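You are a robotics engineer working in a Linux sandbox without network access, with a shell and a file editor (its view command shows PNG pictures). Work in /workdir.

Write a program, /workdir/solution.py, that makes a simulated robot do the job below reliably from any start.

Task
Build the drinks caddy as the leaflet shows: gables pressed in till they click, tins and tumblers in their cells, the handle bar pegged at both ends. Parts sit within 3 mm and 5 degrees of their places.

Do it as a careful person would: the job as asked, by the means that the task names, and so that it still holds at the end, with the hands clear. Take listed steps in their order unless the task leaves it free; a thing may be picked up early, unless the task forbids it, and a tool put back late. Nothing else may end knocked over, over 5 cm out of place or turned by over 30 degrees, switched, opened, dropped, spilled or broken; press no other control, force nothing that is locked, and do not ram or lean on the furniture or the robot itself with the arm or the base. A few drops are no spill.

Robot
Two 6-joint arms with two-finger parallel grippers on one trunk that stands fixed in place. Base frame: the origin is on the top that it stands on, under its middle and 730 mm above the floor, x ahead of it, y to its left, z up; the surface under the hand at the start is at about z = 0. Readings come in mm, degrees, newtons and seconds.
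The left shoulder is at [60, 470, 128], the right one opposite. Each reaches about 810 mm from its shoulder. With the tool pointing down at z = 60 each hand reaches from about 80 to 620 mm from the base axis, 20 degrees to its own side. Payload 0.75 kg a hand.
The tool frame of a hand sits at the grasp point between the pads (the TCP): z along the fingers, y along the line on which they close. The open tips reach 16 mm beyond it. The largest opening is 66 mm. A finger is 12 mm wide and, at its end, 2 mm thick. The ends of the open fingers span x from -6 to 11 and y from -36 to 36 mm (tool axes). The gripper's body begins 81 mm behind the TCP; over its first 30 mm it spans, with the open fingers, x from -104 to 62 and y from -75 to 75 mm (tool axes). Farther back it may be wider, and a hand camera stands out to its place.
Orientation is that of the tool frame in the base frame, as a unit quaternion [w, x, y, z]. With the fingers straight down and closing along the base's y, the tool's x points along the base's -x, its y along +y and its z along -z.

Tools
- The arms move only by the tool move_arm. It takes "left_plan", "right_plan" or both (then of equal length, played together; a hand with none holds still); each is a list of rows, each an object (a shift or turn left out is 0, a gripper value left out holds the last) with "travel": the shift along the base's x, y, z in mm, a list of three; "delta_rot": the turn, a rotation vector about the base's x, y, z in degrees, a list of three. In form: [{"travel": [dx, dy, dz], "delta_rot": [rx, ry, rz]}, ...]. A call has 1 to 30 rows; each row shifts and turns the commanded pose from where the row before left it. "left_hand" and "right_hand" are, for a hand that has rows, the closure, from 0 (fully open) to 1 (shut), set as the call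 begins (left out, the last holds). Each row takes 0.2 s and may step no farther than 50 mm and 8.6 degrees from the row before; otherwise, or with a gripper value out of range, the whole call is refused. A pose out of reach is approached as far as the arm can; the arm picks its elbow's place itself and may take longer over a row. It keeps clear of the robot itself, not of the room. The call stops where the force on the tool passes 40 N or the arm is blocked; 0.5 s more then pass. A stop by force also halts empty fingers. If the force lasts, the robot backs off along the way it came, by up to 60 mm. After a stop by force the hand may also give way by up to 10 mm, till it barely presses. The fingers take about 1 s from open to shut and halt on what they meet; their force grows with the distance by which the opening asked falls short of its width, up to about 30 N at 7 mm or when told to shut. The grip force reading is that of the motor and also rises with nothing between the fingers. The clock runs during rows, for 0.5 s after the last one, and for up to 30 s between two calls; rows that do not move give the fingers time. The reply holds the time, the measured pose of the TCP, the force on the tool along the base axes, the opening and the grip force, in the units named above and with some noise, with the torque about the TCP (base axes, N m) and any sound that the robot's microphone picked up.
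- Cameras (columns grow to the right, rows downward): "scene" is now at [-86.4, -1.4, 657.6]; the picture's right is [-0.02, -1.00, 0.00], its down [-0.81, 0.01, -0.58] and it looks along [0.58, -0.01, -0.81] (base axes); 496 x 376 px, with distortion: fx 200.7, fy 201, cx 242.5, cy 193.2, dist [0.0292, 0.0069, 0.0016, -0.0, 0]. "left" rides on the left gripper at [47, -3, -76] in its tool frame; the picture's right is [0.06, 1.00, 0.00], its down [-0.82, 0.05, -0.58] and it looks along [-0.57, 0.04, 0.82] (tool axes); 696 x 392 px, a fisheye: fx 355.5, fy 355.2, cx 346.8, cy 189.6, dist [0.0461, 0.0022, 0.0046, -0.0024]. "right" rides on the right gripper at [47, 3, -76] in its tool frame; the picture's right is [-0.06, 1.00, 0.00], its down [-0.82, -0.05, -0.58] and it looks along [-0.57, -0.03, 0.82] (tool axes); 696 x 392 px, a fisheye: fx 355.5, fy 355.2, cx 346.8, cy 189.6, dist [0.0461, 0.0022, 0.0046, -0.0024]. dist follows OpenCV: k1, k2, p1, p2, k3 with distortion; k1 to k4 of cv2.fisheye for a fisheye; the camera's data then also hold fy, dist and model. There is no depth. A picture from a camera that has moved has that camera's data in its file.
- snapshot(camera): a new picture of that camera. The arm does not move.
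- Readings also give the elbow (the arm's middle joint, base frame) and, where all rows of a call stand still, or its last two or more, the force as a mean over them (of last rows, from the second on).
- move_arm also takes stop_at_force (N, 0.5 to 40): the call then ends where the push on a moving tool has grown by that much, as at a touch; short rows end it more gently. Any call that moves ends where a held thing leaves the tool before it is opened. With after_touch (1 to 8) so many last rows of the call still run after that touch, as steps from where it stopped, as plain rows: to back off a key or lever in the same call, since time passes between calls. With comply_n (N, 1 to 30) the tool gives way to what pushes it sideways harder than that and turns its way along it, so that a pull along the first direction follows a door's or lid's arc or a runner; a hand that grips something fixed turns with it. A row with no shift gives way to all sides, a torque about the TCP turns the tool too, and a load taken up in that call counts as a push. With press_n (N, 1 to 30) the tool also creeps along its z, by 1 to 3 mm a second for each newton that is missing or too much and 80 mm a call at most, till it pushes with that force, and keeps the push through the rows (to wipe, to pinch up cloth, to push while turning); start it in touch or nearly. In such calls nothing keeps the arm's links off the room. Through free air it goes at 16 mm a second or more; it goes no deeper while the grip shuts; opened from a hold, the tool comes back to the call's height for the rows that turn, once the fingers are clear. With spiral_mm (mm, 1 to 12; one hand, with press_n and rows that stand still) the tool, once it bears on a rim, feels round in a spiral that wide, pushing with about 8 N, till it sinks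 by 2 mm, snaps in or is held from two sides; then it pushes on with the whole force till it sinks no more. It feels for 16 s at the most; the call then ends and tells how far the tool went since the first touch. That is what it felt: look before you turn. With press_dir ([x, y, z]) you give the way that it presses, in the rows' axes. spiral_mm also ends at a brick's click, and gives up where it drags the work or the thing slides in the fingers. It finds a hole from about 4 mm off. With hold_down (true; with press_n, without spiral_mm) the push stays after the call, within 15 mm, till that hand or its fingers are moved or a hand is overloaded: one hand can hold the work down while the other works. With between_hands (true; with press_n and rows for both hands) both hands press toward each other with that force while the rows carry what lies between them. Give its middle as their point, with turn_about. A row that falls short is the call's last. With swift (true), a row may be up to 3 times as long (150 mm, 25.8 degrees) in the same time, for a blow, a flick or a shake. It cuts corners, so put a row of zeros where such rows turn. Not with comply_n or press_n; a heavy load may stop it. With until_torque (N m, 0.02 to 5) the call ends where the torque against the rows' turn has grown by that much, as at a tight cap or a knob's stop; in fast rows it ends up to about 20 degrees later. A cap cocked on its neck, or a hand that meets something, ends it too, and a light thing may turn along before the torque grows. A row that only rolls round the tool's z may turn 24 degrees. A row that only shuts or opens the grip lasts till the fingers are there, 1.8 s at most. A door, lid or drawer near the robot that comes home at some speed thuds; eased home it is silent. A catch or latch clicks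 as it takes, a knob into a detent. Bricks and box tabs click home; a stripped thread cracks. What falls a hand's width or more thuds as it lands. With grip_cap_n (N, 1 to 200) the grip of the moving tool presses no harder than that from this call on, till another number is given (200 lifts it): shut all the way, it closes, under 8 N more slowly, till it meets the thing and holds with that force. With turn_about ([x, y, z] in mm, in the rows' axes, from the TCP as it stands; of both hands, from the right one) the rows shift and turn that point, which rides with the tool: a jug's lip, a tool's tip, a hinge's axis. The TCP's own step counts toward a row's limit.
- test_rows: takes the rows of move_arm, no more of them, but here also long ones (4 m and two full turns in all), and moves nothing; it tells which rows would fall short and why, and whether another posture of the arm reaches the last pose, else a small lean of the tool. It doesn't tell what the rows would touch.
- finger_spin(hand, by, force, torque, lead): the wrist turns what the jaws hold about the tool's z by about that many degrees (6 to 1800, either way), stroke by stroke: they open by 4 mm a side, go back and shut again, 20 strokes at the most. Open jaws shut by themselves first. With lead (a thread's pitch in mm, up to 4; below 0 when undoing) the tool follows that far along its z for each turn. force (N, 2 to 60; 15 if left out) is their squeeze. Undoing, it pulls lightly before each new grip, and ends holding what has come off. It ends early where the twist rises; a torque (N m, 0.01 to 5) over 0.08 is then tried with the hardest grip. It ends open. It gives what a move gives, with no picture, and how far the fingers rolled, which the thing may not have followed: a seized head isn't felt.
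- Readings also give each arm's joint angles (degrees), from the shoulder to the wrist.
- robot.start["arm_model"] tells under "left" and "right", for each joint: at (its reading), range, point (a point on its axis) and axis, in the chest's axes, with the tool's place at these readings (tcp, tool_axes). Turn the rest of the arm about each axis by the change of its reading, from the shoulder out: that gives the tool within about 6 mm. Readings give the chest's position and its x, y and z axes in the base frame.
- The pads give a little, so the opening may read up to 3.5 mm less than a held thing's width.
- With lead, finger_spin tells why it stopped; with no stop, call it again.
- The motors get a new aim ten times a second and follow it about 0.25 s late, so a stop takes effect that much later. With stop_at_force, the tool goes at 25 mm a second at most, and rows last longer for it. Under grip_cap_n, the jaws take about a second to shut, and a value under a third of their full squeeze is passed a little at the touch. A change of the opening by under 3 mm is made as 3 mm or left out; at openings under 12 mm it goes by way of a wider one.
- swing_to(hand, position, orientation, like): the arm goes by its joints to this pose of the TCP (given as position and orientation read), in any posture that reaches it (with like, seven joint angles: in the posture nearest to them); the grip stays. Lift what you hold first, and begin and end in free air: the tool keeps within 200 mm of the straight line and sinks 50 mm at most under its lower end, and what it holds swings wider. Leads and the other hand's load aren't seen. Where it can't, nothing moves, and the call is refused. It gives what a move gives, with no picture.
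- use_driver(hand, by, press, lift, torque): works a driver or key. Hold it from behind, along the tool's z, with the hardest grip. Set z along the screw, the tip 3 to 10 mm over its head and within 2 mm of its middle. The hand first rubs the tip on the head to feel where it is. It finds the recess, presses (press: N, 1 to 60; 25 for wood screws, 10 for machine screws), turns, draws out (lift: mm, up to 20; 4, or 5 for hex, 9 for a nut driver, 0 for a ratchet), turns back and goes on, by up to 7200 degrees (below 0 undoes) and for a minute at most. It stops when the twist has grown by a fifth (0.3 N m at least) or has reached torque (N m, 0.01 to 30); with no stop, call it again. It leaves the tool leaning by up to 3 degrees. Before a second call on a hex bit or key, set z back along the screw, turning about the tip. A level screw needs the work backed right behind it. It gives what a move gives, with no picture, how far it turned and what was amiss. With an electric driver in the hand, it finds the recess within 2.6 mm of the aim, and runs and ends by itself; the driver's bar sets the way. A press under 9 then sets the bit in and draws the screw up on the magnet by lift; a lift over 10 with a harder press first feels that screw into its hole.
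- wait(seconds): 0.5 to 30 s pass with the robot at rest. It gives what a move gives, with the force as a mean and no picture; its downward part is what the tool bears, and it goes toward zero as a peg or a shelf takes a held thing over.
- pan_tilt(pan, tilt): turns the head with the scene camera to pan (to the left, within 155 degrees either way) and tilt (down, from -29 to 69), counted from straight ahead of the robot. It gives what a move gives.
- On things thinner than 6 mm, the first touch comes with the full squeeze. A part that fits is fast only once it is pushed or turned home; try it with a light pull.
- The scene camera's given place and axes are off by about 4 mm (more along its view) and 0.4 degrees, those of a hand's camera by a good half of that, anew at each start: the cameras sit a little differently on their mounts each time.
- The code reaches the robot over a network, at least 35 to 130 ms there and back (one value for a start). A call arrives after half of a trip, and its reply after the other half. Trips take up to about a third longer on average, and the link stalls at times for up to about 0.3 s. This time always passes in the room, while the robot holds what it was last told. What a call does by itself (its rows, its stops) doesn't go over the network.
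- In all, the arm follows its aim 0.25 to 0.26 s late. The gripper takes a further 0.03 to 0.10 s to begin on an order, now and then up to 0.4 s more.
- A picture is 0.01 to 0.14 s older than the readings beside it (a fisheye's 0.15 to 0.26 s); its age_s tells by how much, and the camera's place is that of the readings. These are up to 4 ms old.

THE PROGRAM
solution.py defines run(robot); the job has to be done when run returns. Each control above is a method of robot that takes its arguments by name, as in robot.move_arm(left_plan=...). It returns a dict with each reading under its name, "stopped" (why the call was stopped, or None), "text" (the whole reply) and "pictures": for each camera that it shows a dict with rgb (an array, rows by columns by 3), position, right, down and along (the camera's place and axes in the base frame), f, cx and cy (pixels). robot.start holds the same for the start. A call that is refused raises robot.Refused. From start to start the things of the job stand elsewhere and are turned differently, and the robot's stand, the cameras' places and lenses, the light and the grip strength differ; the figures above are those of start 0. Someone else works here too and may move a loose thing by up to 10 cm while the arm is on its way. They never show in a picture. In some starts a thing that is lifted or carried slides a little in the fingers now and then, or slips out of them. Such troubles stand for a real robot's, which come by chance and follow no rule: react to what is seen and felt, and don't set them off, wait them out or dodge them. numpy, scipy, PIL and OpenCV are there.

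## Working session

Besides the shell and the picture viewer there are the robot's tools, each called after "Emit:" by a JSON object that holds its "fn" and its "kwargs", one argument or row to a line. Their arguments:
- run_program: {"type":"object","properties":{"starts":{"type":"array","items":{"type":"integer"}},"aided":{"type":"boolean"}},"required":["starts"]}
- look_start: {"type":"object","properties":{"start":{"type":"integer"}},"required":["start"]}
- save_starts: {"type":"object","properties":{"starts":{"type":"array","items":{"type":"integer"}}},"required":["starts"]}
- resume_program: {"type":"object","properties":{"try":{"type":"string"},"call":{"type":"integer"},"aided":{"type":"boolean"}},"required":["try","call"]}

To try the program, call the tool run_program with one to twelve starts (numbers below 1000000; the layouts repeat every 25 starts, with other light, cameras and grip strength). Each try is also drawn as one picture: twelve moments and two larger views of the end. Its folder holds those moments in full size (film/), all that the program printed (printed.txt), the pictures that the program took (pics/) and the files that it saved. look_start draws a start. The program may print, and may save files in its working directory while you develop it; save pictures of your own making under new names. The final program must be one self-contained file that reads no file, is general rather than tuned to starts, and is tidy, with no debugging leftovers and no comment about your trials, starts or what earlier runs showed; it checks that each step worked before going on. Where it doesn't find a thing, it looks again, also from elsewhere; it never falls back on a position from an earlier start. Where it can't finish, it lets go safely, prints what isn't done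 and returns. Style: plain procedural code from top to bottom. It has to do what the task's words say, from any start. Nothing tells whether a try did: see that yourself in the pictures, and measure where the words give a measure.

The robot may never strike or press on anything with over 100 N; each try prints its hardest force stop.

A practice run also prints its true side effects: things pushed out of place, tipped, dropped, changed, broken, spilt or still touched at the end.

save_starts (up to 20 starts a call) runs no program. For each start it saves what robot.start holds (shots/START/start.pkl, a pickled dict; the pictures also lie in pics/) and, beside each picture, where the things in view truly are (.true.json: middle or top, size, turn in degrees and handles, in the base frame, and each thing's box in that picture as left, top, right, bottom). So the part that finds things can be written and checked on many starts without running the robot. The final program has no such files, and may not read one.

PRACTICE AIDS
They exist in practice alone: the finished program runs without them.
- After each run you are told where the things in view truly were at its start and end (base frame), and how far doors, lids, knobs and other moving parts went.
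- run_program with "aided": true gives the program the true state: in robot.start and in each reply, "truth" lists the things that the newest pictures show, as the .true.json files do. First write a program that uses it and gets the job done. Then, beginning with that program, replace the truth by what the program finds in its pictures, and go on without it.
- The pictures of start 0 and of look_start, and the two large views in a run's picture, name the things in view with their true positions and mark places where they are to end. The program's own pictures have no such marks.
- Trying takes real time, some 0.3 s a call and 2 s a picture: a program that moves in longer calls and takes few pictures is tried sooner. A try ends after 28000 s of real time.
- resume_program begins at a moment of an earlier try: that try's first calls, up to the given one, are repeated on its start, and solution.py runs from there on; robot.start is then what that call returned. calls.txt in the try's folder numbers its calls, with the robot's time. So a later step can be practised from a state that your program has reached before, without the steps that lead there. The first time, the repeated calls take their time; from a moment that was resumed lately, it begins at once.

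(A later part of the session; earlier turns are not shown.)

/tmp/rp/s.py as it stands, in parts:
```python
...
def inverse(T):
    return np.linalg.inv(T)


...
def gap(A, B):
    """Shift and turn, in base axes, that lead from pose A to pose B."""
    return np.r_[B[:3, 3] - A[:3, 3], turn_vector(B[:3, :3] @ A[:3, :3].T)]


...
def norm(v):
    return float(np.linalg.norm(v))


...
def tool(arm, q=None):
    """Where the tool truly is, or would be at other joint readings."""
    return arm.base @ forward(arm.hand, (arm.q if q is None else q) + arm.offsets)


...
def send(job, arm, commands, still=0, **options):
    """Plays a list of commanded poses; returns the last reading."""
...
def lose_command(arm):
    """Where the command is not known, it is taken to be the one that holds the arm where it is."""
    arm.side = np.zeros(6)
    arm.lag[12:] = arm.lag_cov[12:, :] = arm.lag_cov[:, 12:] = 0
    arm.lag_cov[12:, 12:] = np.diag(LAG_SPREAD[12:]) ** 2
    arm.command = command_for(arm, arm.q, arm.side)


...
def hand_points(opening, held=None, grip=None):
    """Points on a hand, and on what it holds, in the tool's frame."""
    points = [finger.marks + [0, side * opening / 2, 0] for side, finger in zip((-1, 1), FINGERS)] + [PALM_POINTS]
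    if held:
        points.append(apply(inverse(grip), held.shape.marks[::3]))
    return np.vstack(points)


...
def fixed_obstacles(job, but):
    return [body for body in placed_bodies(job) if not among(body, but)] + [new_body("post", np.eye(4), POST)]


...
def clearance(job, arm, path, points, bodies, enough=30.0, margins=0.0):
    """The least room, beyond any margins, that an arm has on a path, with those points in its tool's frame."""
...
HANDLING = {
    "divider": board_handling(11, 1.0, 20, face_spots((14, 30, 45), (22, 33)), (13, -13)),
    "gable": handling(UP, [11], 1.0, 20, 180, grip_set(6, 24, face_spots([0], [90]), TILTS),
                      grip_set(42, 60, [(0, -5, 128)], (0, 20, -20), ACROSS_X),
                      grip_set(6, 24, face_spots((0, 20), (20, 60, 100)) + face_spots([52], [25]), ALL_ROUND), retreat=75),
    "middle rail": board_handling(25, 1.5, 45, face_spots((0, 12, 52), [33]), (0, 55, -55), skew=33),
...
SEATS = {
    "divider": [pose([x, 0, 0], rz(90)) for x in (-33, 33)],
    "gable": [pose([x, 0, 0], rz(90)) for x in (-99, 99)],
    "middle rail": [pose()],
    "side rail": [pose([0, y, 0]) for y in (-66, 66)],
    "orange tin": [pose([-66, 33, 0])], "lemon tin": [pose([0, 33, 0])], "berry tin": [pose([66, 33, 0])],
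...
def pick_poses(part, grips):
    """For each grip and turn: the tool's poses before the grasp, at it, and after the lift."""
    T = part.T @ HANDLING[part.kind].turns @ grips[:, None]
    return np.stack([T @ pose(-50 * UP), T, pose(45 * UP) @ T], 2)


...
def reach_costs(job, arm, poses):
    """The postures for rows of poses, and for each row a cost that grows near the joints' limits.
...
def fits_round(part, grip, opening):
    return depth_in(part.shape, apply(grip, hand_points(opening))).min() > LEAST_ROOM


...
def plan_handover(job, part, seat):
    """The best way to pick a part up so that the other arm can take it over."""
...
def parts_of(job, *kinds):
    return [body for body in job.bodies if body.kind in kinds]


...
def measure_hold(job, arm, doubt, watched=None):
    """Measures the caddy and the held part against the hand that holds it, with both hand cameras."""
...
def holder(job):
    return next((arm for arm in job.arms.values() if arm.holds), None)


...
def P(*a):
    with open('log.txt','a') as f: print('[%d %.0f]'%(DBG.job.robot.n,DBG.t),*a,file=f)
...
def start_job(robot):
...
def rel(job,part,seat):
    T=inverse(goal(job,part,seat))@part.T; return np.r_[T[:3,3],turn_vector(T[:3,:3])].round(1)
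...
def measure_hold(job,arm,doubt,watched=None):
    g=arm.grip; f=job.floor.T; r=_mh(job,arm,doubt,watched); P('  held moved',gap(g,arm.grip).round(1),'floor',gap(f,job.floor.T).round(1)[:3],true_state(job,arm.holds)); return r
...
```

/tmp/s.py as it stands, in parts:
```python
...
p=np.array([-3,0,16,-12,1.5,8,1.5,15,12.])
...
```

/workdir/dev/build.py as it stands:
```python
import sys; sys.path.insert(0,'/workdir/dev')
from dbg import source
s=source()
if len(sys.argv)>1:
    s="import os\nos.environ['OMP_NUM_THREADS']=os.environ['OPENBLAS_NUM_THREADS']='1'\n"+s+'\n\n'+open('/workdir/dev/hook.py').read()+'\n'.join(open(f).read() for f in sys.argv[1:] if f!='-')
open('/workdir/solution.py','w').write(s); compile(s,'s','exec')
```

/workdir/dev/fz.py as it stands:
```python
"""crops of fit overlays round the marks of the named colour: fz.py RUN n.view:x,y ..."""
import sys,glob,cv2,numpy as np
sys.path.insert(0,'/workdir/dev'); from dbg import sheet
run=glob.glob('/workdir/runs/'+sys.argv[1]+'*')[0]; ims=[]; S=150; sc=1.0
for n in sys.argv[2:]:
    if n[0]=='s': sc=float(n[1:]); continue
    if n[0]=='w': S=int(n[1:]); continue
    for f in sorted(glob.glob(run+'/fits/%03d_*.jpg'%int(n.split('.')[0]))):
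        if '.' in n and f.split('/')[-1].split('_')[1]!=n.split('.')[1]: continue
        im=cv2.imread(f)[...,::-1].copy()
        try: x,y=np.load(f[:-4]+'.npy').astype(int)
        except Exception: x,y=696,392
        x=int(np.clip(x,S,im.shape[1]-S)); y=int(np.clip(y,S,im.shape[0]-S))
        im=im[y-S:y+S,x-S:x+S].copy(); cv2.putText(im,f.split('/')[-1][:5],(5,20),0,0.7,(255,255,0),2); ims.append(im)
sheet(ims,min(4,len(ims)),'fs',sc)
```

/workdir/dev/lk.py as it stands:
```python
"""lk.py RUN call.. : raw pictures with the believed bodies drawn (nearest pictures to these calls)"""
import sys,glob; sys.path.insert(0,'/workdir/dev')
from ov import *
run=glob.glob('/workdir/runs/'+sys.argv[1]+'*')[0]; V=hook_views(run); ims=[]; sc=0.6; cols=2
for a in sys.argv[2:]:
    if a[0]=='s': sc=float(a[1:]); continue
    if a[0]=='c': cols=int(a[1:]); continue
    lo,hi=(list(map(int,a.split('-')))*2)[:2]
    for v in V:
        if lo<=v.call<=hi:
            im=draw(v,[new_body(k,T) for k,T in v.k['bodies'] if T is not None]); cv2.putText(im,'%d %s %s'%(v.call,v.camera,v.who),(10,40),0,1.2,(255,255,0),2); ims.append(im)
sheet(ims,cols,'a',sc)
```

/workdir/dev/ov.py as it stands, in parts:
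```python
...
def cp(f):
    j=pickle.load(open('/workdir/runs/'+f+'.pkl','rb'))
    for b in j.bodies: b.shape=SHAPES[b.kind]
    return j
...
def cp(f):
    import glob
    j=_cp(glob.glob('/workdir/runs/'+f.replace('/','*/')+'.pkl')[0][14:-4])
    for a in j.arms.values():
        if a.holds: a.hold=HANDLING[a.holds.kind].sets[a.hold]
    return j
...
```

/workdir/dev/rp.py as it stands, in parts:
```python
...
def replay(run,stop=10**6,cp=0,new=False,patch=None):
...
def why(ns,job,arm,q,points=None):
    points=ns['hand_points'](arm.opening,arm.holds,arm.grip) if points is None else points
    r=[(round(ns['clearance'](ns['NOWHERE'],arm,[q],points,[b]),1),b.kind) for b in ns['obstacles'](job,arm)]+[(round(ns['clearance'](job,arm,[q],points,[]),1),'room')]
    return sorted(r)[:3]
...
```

Emit:
{"fn": "resume_program", "kwargs": {
  "try": "035_start105",
  "call": 124,
  "aided": true
}}

```text
start 105: the program ran to its end; ended at 301 s after 7 calls; force stops 0; side effects: caddy divider0 is still touched; picture: runs/037_start105/film.png
truly, at the start (base frame, mm): caddy floor middle [263.0, 2.0, 6.0], turned 1.0 degrees; divider middle [165.0, 247.0, 41.0], turned -66.0 degrees; side rail middle [210.0, -261.0, 35.0], turned -97.0 degrees; handle peg middle [352.0, -249.0, 40.0], turned 83.0 degrees; divider middle [184.0, 206.0, 41.0], turned -66.0 degrees; side rail middle [254.0, -267.0, 35.0], turned -97.0 degrees; handle peg middle [305.0, -403.0, 26.0], turned 176.0 degrees; middle rail middle [299.0, -272.0, 35.0], turned -97.0 degrees; handle bar middle [417.0, -42.0, 8.0], turned -95.0 degrees; orange powder tin middle [330.0, 212.0, 44.0], turned -76.0 degrees; steel tumbler middle [491.0, -187.0, 42.0], turned 90.0 degrees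; lemon powder tin middle [407.0, 220.0, 44.0], turned -96.0 degrees; steel tumbler middle [496.0, -278.0, 42.0], turned -127.0 degrees; berry powder tin middle [408.0, 324.0, 44.0], turned -31.0 degrees; steel tumbler middle [461.0, -449.0, 42.0], turned -74.0 degrees; gable middle [128.0, 329.0, 89.0], turned -66.0 degrees
truly, at the end (base frame, mm): caddy floor middle [249.0, 2.0, 6.0], turned 69.0 degrees; divider middle [261.0, 32.0, 32.0], turned 69.0 degrees; side rail middle [210.0, -261.0, 35.0], turned -97.0 degrees; handle peg middle [352.0, -249.0, 40.0], turned 83.0 degrees; divider middle [238.0, -29.0, 32.0], turned 69.0 degrees; side rail middle [254.0, -267.0, 35.0], turned -97.0 degrees; handle peg middle [305.0, -403.0, 26.0], turned 176.0 degrees; middle rail middle [299.0, -272.0, 35.0], turned -97.0 degrees; handle bar middle [417.0, -42.0, 8.0], turned -95.0 degrees; orange powder tin middle [330.0, 212.0, 44.0], turned -76.0 degrees; steel tumbler middle [491.0, -187.0, 42.0], turned 90.0 degrees; lemon powder tin middle [407.0, 220.0, 44.0], turned -96.0 degrees; steel tumbler middle [496.0, -278.0, 42.0], turned -127.0 degrees; berry powder tin middle [408.0, 324.0, 44.0], turned -31.0 degrees; steel tumbler middle [461.0, -449.0, 42.0], turned -74.0 degrees; gable middle [128.0, 330.0, 89.0], turned -66.0 degrees
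```

```bash
cd /workdir && cut -c1-400 runs/037*/log.txt
```

```text
[1 291]   at 9 [ 0.3 -0.2 10.2 -0.1 -0.   0.3] [-1.1  0.   6.6]
[2 299] STOP stopped in row 10 (left hand): it sank and bears again, or is held from two sides; the commanded pose is now the measured one
[2 299] KEY the left tool went since the first touch [-0.9, 0.4, -10.4]
[2 299] t: 299.1|left_position: [227.7, 43.3, 51.5]|left_orientation: [0.049, 0.937, -0.204, 0.277]|left_force: [0.3, 1.8, -0.3]|left_mean force: [-1.82, 0.81, 8.92]|left_ft_torque: [-0.18, 0.16, -0.11]|left_grip_width: 4.8|left_gripper_force: 32.9|left_joint angles: [80.1, 17.8, 0.0, 108.2, -41.9, 43.2, -96.1]|left_elbow: [86.0, 324.1, 395.0]|right_position: [259.6, -68.1, 100.9]|right_orientatio
[2 299] [ 0.7  0.2  0.1  0.4  0.6 -0.1] [ 0.3  1.8 -0.3]
[4 299] fit 1 measure_hold fl:86 di:66 di:74 all:76 err 1.7 firm 0.63
[4 299]   held moved [-0.4 -0.1  0.5  0.5  0.2 -0.3] floor [-0.7 -0.3 -0.5] TRUE divider [262.0, 32.0, 32.0] tilt 0 believed [263.6  31.8  32.2]
[4 299] [-0.6 -0.3  0.5 -0.3  0.3 -0.2]
[5 301]   at 0 [ 0.7 -0.7 -0.3 -0.1  0.3 -0.1] [-0.6  1.3  0.4]
[7 301] fit 2 measure_hold fl:87 di:66 di:73 all:76 err 1.5 firm 0.63
[7 301]   held moved [0.  0.  0.1 0.2 0.  0. ] floor [ 0.1 -0.4 -0.3] TRUE divider [261.0, 32.0, 32.0] tilt 0 believed [263.6  31.7  31.6]
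[7 301] [-0.4 -0.6  0.2 -0.4  0.1 -0.1]
```

```bash
cd /workdir && python dev/rp.py 035_start105 137 92 && cat > dev/x7.py <<'EOF'
def run(robot):
    job=start_job(robot); arm=holder(job); seat=job.plan.seat
    seat=min((seat@t for t in HANDLING['divider'].turns),key=lambda s:norm(rel(job,arm.holds,s)[3:]))
    P(rel(job,arm.holds,seat),arm.force)
    r=send(job,arm,[],10,press_n=6,spiral_mm=4,press_dir=[0,0,-1]); lose_command(arm)
    P(rel(job,arm.holds,seat),arm.force)
    measure_hold(job,arm,1.5); P(rel(job,arm.holds,seat))
EOF
python dev/build.py dev/x7.py
```

```text
ended: Stop('end')
```

Emit:
{"fn": "resume_program", "kwargs": {
  "try": "035_start105",
  "call": 137
}}

```text
start 105: the program ran to its end; ended at 317 s after 3 calls; force stops 0; side effects: caddy divider0 is still touched; picture: runs/038_start105/film.png
truly, at the start (base frame, mm): caddy floor middle [263.0, 2.0, 6.0], turned 1.0 degrees; divider middle [165.0, 247.0, 41.0], turned -66.0 degrees; side rail middle [210.0, -261.0, 35.0], turned -97.0 degrees; handle peg middle [352.0, -249.0, 40.0], turned 83.0 degrees; divider middle [184.0, 206.0, 41.0], turned -66.0 degrees; side rail middle [254.0, -267.0, 35.0], turned -97.0 degrees; handle peg middle [305.0, -403.0, 26.0], turned 176.0 degrees; middle rail middle [299.0, -272.0, 35.0], turned -97.0 degrees; handle bar middle [417.0, -42.0, 8.0], turned -95.0 degrees; orange powder tin middle [330.0, 212.0, 44.0], turned -76.0 degrees; steel tumbler middle [491.0, -187.0, 42.0], turned 90.0 degrees; lemon powder tin middle [407.0, 220.0, 44.0], turned -96.0 degrees; steel tumbler middle [496.0, -278.0, 42.0], turned -127.0 degrees; berry powder tin middle [408.0, 324.0, 44.0], turned -31.0 degrees; steel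 tumbler middle [461.0, -449.0, 42.0], turned -74.0 degrees; gable middle [128.0, 329.0, 89.0], turned -66.0 degrees
truly, at the end (base frame, mm): caddy floor middle [257.0, 2.0, 6.0], turned 68.0 degrees; divider middle [270.0, 33.0, 32.0], turned 68.0 degrees; side rail middle [210.0, -261.0, 35.0], turned -97.0 degrees; handle peg middle [352.0, -249.0, 40.0], turned 83.0 degrees; divider middle [245.0, -29.0, 32.0], turned 68.0 degrees; side rail middle [254.0, -267.0, 35.0], turned -97.0 degrees; handle peg middle [305.0, -403.0, 26.0], turned 176.0 degrees; middle rail middle [299.0, -272.0, 35.0], turned -97.0 degrees; handle bar middle [417.0, -42.0, 8.0], turned -95.0 degrees; orange powder tin middle [330.0, 212.0, 44.0], turned -76.0 degrees; steel tumbler middle [491.0, -187.0, 42.0], turned 90.0 degrees; lemon powder tin middle [407.0, 220.0, 44.0], turned -96.0 degrees; steel tumbler middle [496.0, -278.0, 42.0], turned -127.0 degrees; berry powder tin middle [408.0, 324.0, 44.0], turned -31.0 degrees; steel tumbler middle [461.0, -449.0, 42.0], turned -74.0 degrees; gable middle [128.0, 330.0, 89.0], turned -66.0 degrees
```

```bash
cd /workdir && cut -c1-200 runs/038*/log.txt
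```

```text
[0 0] [-2.2  2.8 11.2  0.1  0.8 -0.3] [-2.  -1.  14.2]
[1 317] STOP stopped in row 10 (left hand): it sank and bears again, or is held from two sides; the commanded pose is now the measured one
[1 317] KEY the left tool went since the first touch [6.9, 4.4, -11.0]
[1 317] [-7.  -3.2  0.1  0.7  0.8 -0.5] [ 0.8  0.4 -0.9]
[3 317] fit 1 measure_hold fl:61 di:39 di:72 all:56 err 1.5 firm 0.54
[3 317]   held moved [-0.3 -0.1  0.4  0.5  0.4 -0.1] floor [ 1.5  2.3 -0.4] 
[3 317] [-7.3 -0.6  0.3  0.1  0.2 -0.4]
```

```bash
cd /workdir && cat src/f_finding.py | grep -v '^$'; cat > /tmp/t.py <<'EOF'
import sys; sys.path.insert(0,'/workdir/dev')
from ov import *
j=cp('035_start107/cp_106')
for b in j.bodies[:8]: print(b.kind,b.T is not None and (b.T[:3,3].round(),b.T[:3,2]),b.base and b.base.kind)
EOF
python /tmp/t.py; python dev/lk.py 035_start107 97-106 s0.8 c2
```

```text
# ---------------------------------------------------------------- finding things
SEARCHED = (([60, -560], [680, 760]), ([60, -280], [680, 760]))
def map_room(job, views):
    """Finds the table's far edges, and how high any strange things on it may be."""
    ground = np.stack(np.meshgrid(*map(np.arange, job.heights.shape), [0], indexing="ij"), -1)[:, :, 0] * CELL
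    ground[..., :2] += CORNER
    column = ground[:, :, None] + np.arange(0, 330, 15)[:, None] * UP
    bare, odd = np.zeros((2,) + column.shape[:3], bool)
    for view in views:
        hidden = ndimage.binary_dilation(expected_sight(view, placed_bodies(job)).colours != "table", iterations=5)
        table = likeness(cv2.GaussianBlur(view.rgb, (0, 0), 1), "table") > 0.35
        pixels = project(view, column)
        shown = in_picture(view, pixels, 2) & ((column - view.T[:3, 3]) @ view.T[:3, 2] > 150)
        bare |= shown & (sample(np.float32(table), pixels) > 0.5)
        odd |= shown & (sample(np.float32(~table & ~hidden), pixels) > 0.5)
    top = ndimage.binary_opening(bare[..., 0], iterations=2)
    xs, ys = ground[top.sum(1) > 20, 0, 0], ground[0, top.sum(0) > 20, 1]
    job.walls = np.array([xs.max(initial=600), ys.max(initial=560), -ys.min(initial=-560)])
    strange = ndimage.binary_opening(odd[..., 0] & ~bare[..., 0], iterations=2)
    inside = (ground[..., 0] > 0) & (ground[..., :2] @ WALL_WAYS.T < job.walls - 20).all(-1)
    heights = np.minimum(15 * np.cumprod(~bare, axis=2).sum(2), 50 + 1.5 * CELL * ndimage.distance_transform_edt(strange))
    job.heights = ndimage.grey_dilation(heights * (strange & inside), size=3)
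def rest_pose(body):
    return pose(-body.shape.low[2] * UP)
def put_group(job, body, T):
    """Sets a body to a pose; what it carries goes with it."""
    for part in group_of(job, body)[1:]:
        part.T = T @ part.seat
    body.T = T
def candidates(job, body, views, low, high, count=1):
    """Poses and merits at which a loose thing, standing as it should, may be."""
    group = group_of(job, body)
    parts = [new_body(part.kind, rest_pose(body) @ (np.eye(4) if part is body else part.seat), TELLING.get(part.kind))
             for part in sorted(group, key=lambda part: part.shape.colour == "wood")]
    heights = apply(parts[0].T, parts[0].shape.corners)[:, 2]
    known = [other for other in placed_bodies(job) if not among(other, group)]
    found = hunt(views, parts, [*low[:2], heights.min()], [*high[:2], heights.max()], known, count=count)
    return [(T @ rest_pose(body), merit) for T, merit in found]
def mirrors_table(view, T):
    """Whether the side of a tumbler at that pose has the table's colour, as polished steel has."""
    side = T[:3, 3] + 20 * unit((view.T[:3, 3] - T[:3, 3]) * [1, 1, 0]) + np.arange(0, 50, 8)[:, None] * UP
    return likeness(sample(view.rgb, project(view, side)), "table").mean() > 0.5
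def find_standing(job, body, view, low, high):
    """Looks in a picture for a loose thing that stands as it should; tells whether it was found."""
    group, found = group_of(job, body), []
    for T, merit in candidates(job, body, [view], low, high, count=8 if body.kind == "tumbler" else 4):
        if body is job.floor and body.last_seen is not None and norm(gap(T, body.last_seen)[3:]) > 90:
            T = T @ pose(R=rz(180))
        if merit > (0.1 if body.shape.colour == "wood" else 0.37) and (body.kind != "tumbler" or mirrors_table(view, T)):
            put_group(job, body, T)
            found.append((merit + support(refine(job, body, [view], 5), *group), [part.T for part in group]))
    best = max(found, key=lambda item: item[0], default=(0, None))
    for number, part in enumerate(group):
        part.T = best[1][number] if best[0] > 0.65 else None
    return body.T is not None
def scene_view(job, pan, tilt=58):
    take_reading(job, job.robot.pan_tilt(pan=pan, tilt=tilt))
    take_reading(job, job.robot.wait(seconds=0.5))
    return look(job, "scene")
def survey(job):
    """Looks with the head camera for what stands on the table and is not yet known; returns the pictures."""
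    for arm in job.arms.values():
        park(job, arm)
    views = [scene_view(job, pan) for pan in (40, -40, 0)][::-1]
    for body in job.bodies:
        if body.T is None and body.base is None and body.kind != "peg":
            any(find_standing(job, body, view, *SEARCHED[body.kind in LIDS]) for view in views)
    return views
floor (array([234.,  20.,  11.]), array([ 0., -0.,  1.])) None
plate rack (array([205., 286.,  -1.]), array([ 0., -0.,  1.])) None
rail rack (array([ 269., -273.,    0.]), array([-0., -0.,  1.])) None
divider (array([222., -11.,  11.]), array([ 0.  , -0.01,  1.  ])) floor
divider (array([ 266., -545.,   11.]), array([-0., -0.,  1.])) None
gable (array([215., 307.,  20.]), array([ 0., -0.,  1.])) plate rack
gable (array([235., 347.,  20.]), array([0., 0., 1.])) plate rack
middle rail (array([ 270., -273.,   10.]), array([ 0.01, -0.  ,  1.  ])) rail rack
```

View /workdir/v/a.png

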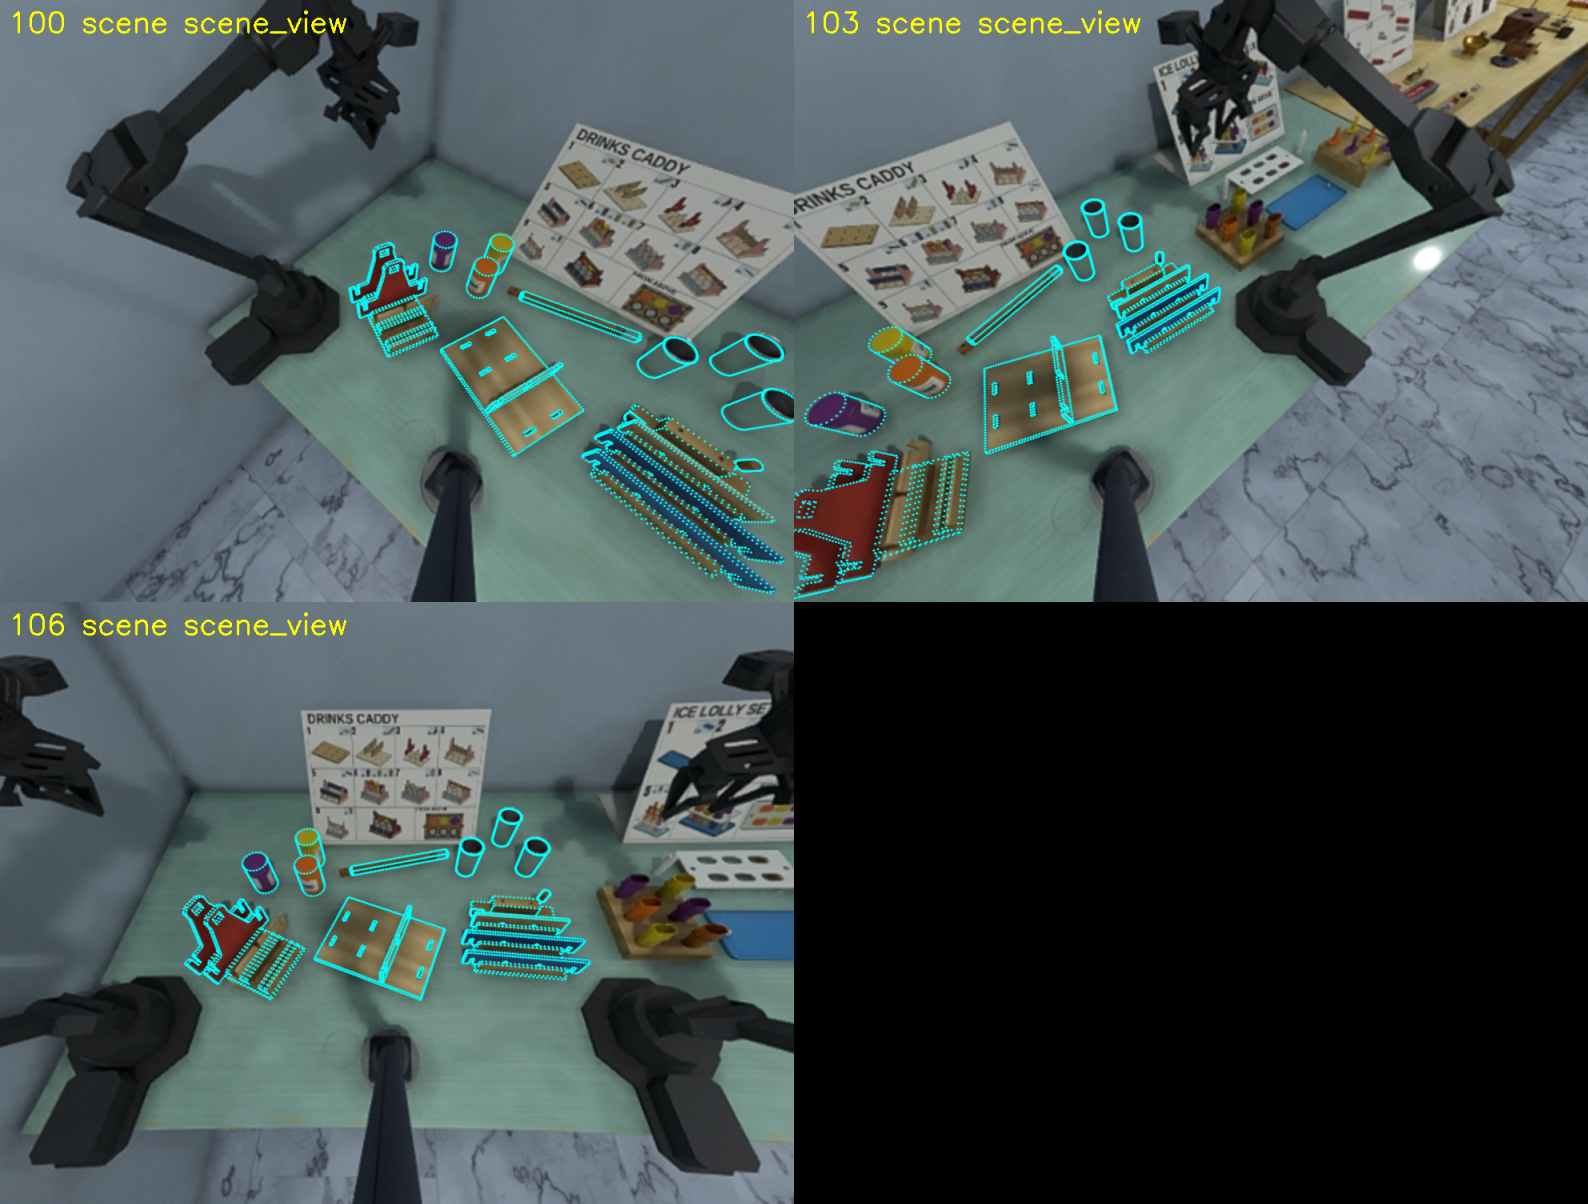

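```bash
cd /workdir && grep -E "patch" runs/035_start104/log.txt | cut -c1-150; python dev/fz.py 035_start104 125 126 w160 s1.2; cp v/fs.png v/b.png; python dev/lk.py 035_start104 46-56 198-201 s0.42 c3; python - <<'EOF'
import cv2,numpy as np
a=cv2.imread('/workdir/v/a.png'); b=cv2.imread('/workdir/v/b.png'); W=max(a.shape[1],b.shape[1])
cv2.imwrite('/workdir/v/a.png',np.vstack([np.pad(i,((0,0),(0,W-i.shape[1]),(0,0))) for i in (b,a)]))
EOF
```

```text
[48 117] patch [ 289. -199.   25.] peg (array([ 286., -208.,   39.]), array([-0.07, -0.02,  1.  ]))
[52 132] patch [ 260. -157.   25.] peg (array([ 258., -152.,   19.]), array([ 0.1 , -1.  , -0.01]))
```

View /workdir/v/a.png

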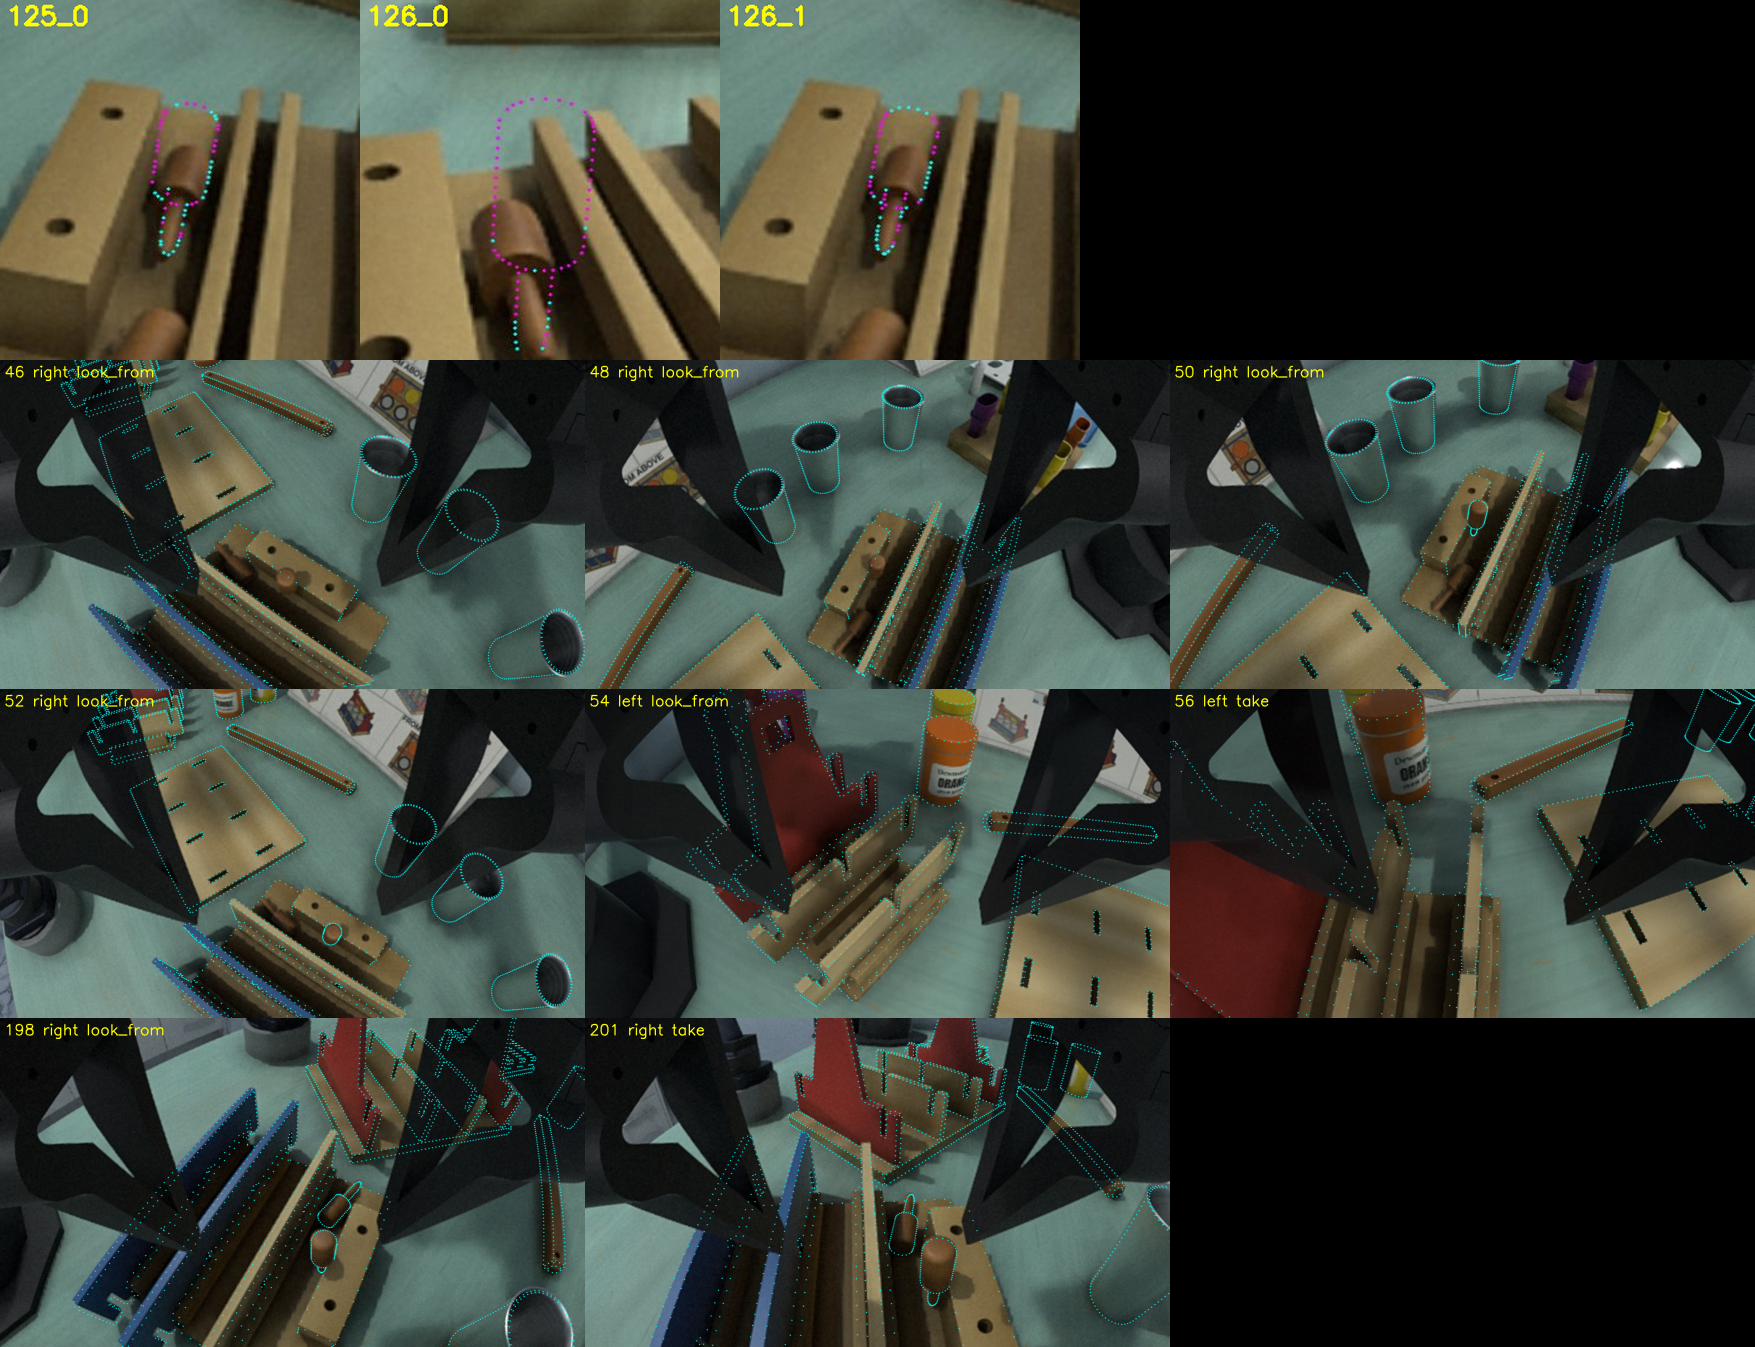

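```bash
cd /workdir && grep -n "RACK\|rack" src/b_shapes.py | cut -c1-220; sed -n '/^FINGER/,/^PALM/p' src/b_shapes.py | cut -c1-200; cat > /tmp/t.py <<'EOF'
import sys; sys.path.insert(0,'/workdir/dev')
from ov import *
j=cp('035_start104/cp_569')
pegs=parts_of(j,'peg'); p=[b for b in pegs if b.T is not None][0]
print((inverse(j.racks[1].T)@p.T).round(2))
for hold in HANDLING['peg'].sets:
  for arm in [j.arms['right']]:
    out=[]
    for n,g in enumerate(hold.grips):
        poses=pick_poses(p,g[None])[0]; paths,c=reach_costs(j,arm,poses)
        r=[clearance(j,arm,paths[i],hand_points(hold.opening),fixed_obstacles(j,[p]),10) for i in np.flatnonzero(c<np.inf)]
        out.append((round(max(r,default=-99),1),fits_round(p,g,hold.opening)))
    print(hold.width,[(float(a),int(b)) for a,b in out])
print(plan_handover(j,p,SEATS['peg'][0]))
EOF
python /tmp/t.py
```

```text
97:    "plate rack": make_shape("wood", [box(-60, 60, -82.5, 82.5, 0, 10)] + cheeks(110, PLATE_SLOTS), 8.0),
98:    "rail rack": make_shape("wood", [box(-90, 90, -105, 65, 0, 10), box(-50, 50, 37.5, 62.5, 10, 40)]
FINGER = np.array([[x, y, z] for xs, ys, z in (((-4, 9), (0, 2.5), 16.5), ((-17, 19), (0, 15), -22),
                                               ((-29, 30), (4, 25), -52), ((-29, 30), (4, 25), -70))
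                   for x in xs for y in ys], float)
FINGERS = [make_shape("dark", [FINGER * [1, side, 1]], 8.0) for side in (-1, 1)]
FINGERTIP = np.vstack([box(-1.56, 8.36, -0.07, 1.77, 15.6, 15.6), box(-11.6, 13.85, 2.72, 13.88, -12, -12)])[::2]
FINGERTIPS = [make_shape("black", [FINGERTIP * [1, side, 1]], 1.0) for side in (-1, 1)]
PALM = make_shape("dark", [box(-32, 32, -77, 77, -118, -68), box(30, 64, -14, 14, -92, -70),
[[  0.27   0.01   0.96 -59.77]
 [  0.96   0.01  -0.27  24.29]
 [ -0.02   1.    -0.    16.04]
 [  0.     0.     0.     1.  ]]
16 [(-99.0, 1), (-99.0, 1), (-99.0, 1), (-4.8, 1), (-99.0, 1), (-4.2, 1), (-4.8, 1), (-4.8, 1), (-4.9, 1), (-2.9, 1), (-2.5, 1), (-99.0, 1), (-99.0, 1), (-99.0, 1), (-4.9, 1), (-99.0, 1), (-3.5, 1), (-4.8, 1), (-4.5, 1), (-4.7, 1), (-3.4, 1), (-3.8, 1), (-99.0, 1), (-99.0, 1), (-99.0, 1), (-5.1, 1), (-99.0, 1), (-4.7, 1), (-4.8, 1), (-3.5, 1), (-4.8, 1), (-4.0, 1), (-2.9, 1)]
52 [(-1.1, 1), (-1.3, 1), (-1.2, 1), (-1.5, 1), (-1.5, 1), (-1.6, 1), (-0.8, 1), (-1.0, 1), (-0.4, 1), (-1.7, 1), (-1.5, 1), (-0.9, 1)]
6 [(-99.0, 1), (-2.9, 1), (-0.6, 1), (-2.9, 0), (-99.0, 0), (-99.0, 0), (-8.8, 0), (-3.5, 0), (-1.1, 1), (-7.3, 1), (-99.0, 1), (-99.0, 1)]
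None
```

```bash
cd /workdir && cat > /tmp/t.py <<'EOF'
import sys; sys.path.insert(0,'/workdir/dev')
from rp import *
for stop in (203,204,205):
    ns,job,fr=replay('035_start104',stop,195); globals().update({k:v for k,v in ns.items() if k not in('replay','why')})
    arm=job.arms['right']; g=fr['grasp']; 
    print(stop,gap(np.eye(4),inverse(g['target'])@tool(arm)),arm.force,arm.opening,why(ns,job,arm,arm.q))
print(inverse(job.racks[1].T)@g['target']@[2.5,0,10,1],[ (inverse(job.racks[1].T)@p.T)[:3,3] for p in parts_of(job,'peg')])
EOF
python /tmp/t.py | grep -v ended; python dev/lk.py 035_start104 201-211 s0.6 c2
```

```text
203 [  1.44  -0.37 -24.08  -0.17   0.13   0.53] [1.3 0.4 4.9] 24.4 [(np.float64(7.2), 'peg'), (np.float64(8.8), 'middle rail'), (np.float64(20.9), 'side rail')]
204 [ -1.27  -0.68 -10.13   0.03  -0.53  -0.12] [-1.  -2.2 12.6] 23.8 [(np.float64(7.4), 'peg'), (np.float64(8.2), 'middle rail'), (np.float64(14.9), 'rail rack')]
205 [-2.94 -2.09 -7.45  1.13 -0.72 -0.51] [-2.9 -6.8 23.3] 23.1 [(np.float64(5.1), 'peg'), (np.float64(6.1), 'middle rail'), (np.float64(12.5), 'rail rack')]
[-0.75 -0.89 43.03  1.  ] [array([ 1.17, 30.77, 38.53]), array([-61.15,  24.78,  17.66])]
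```

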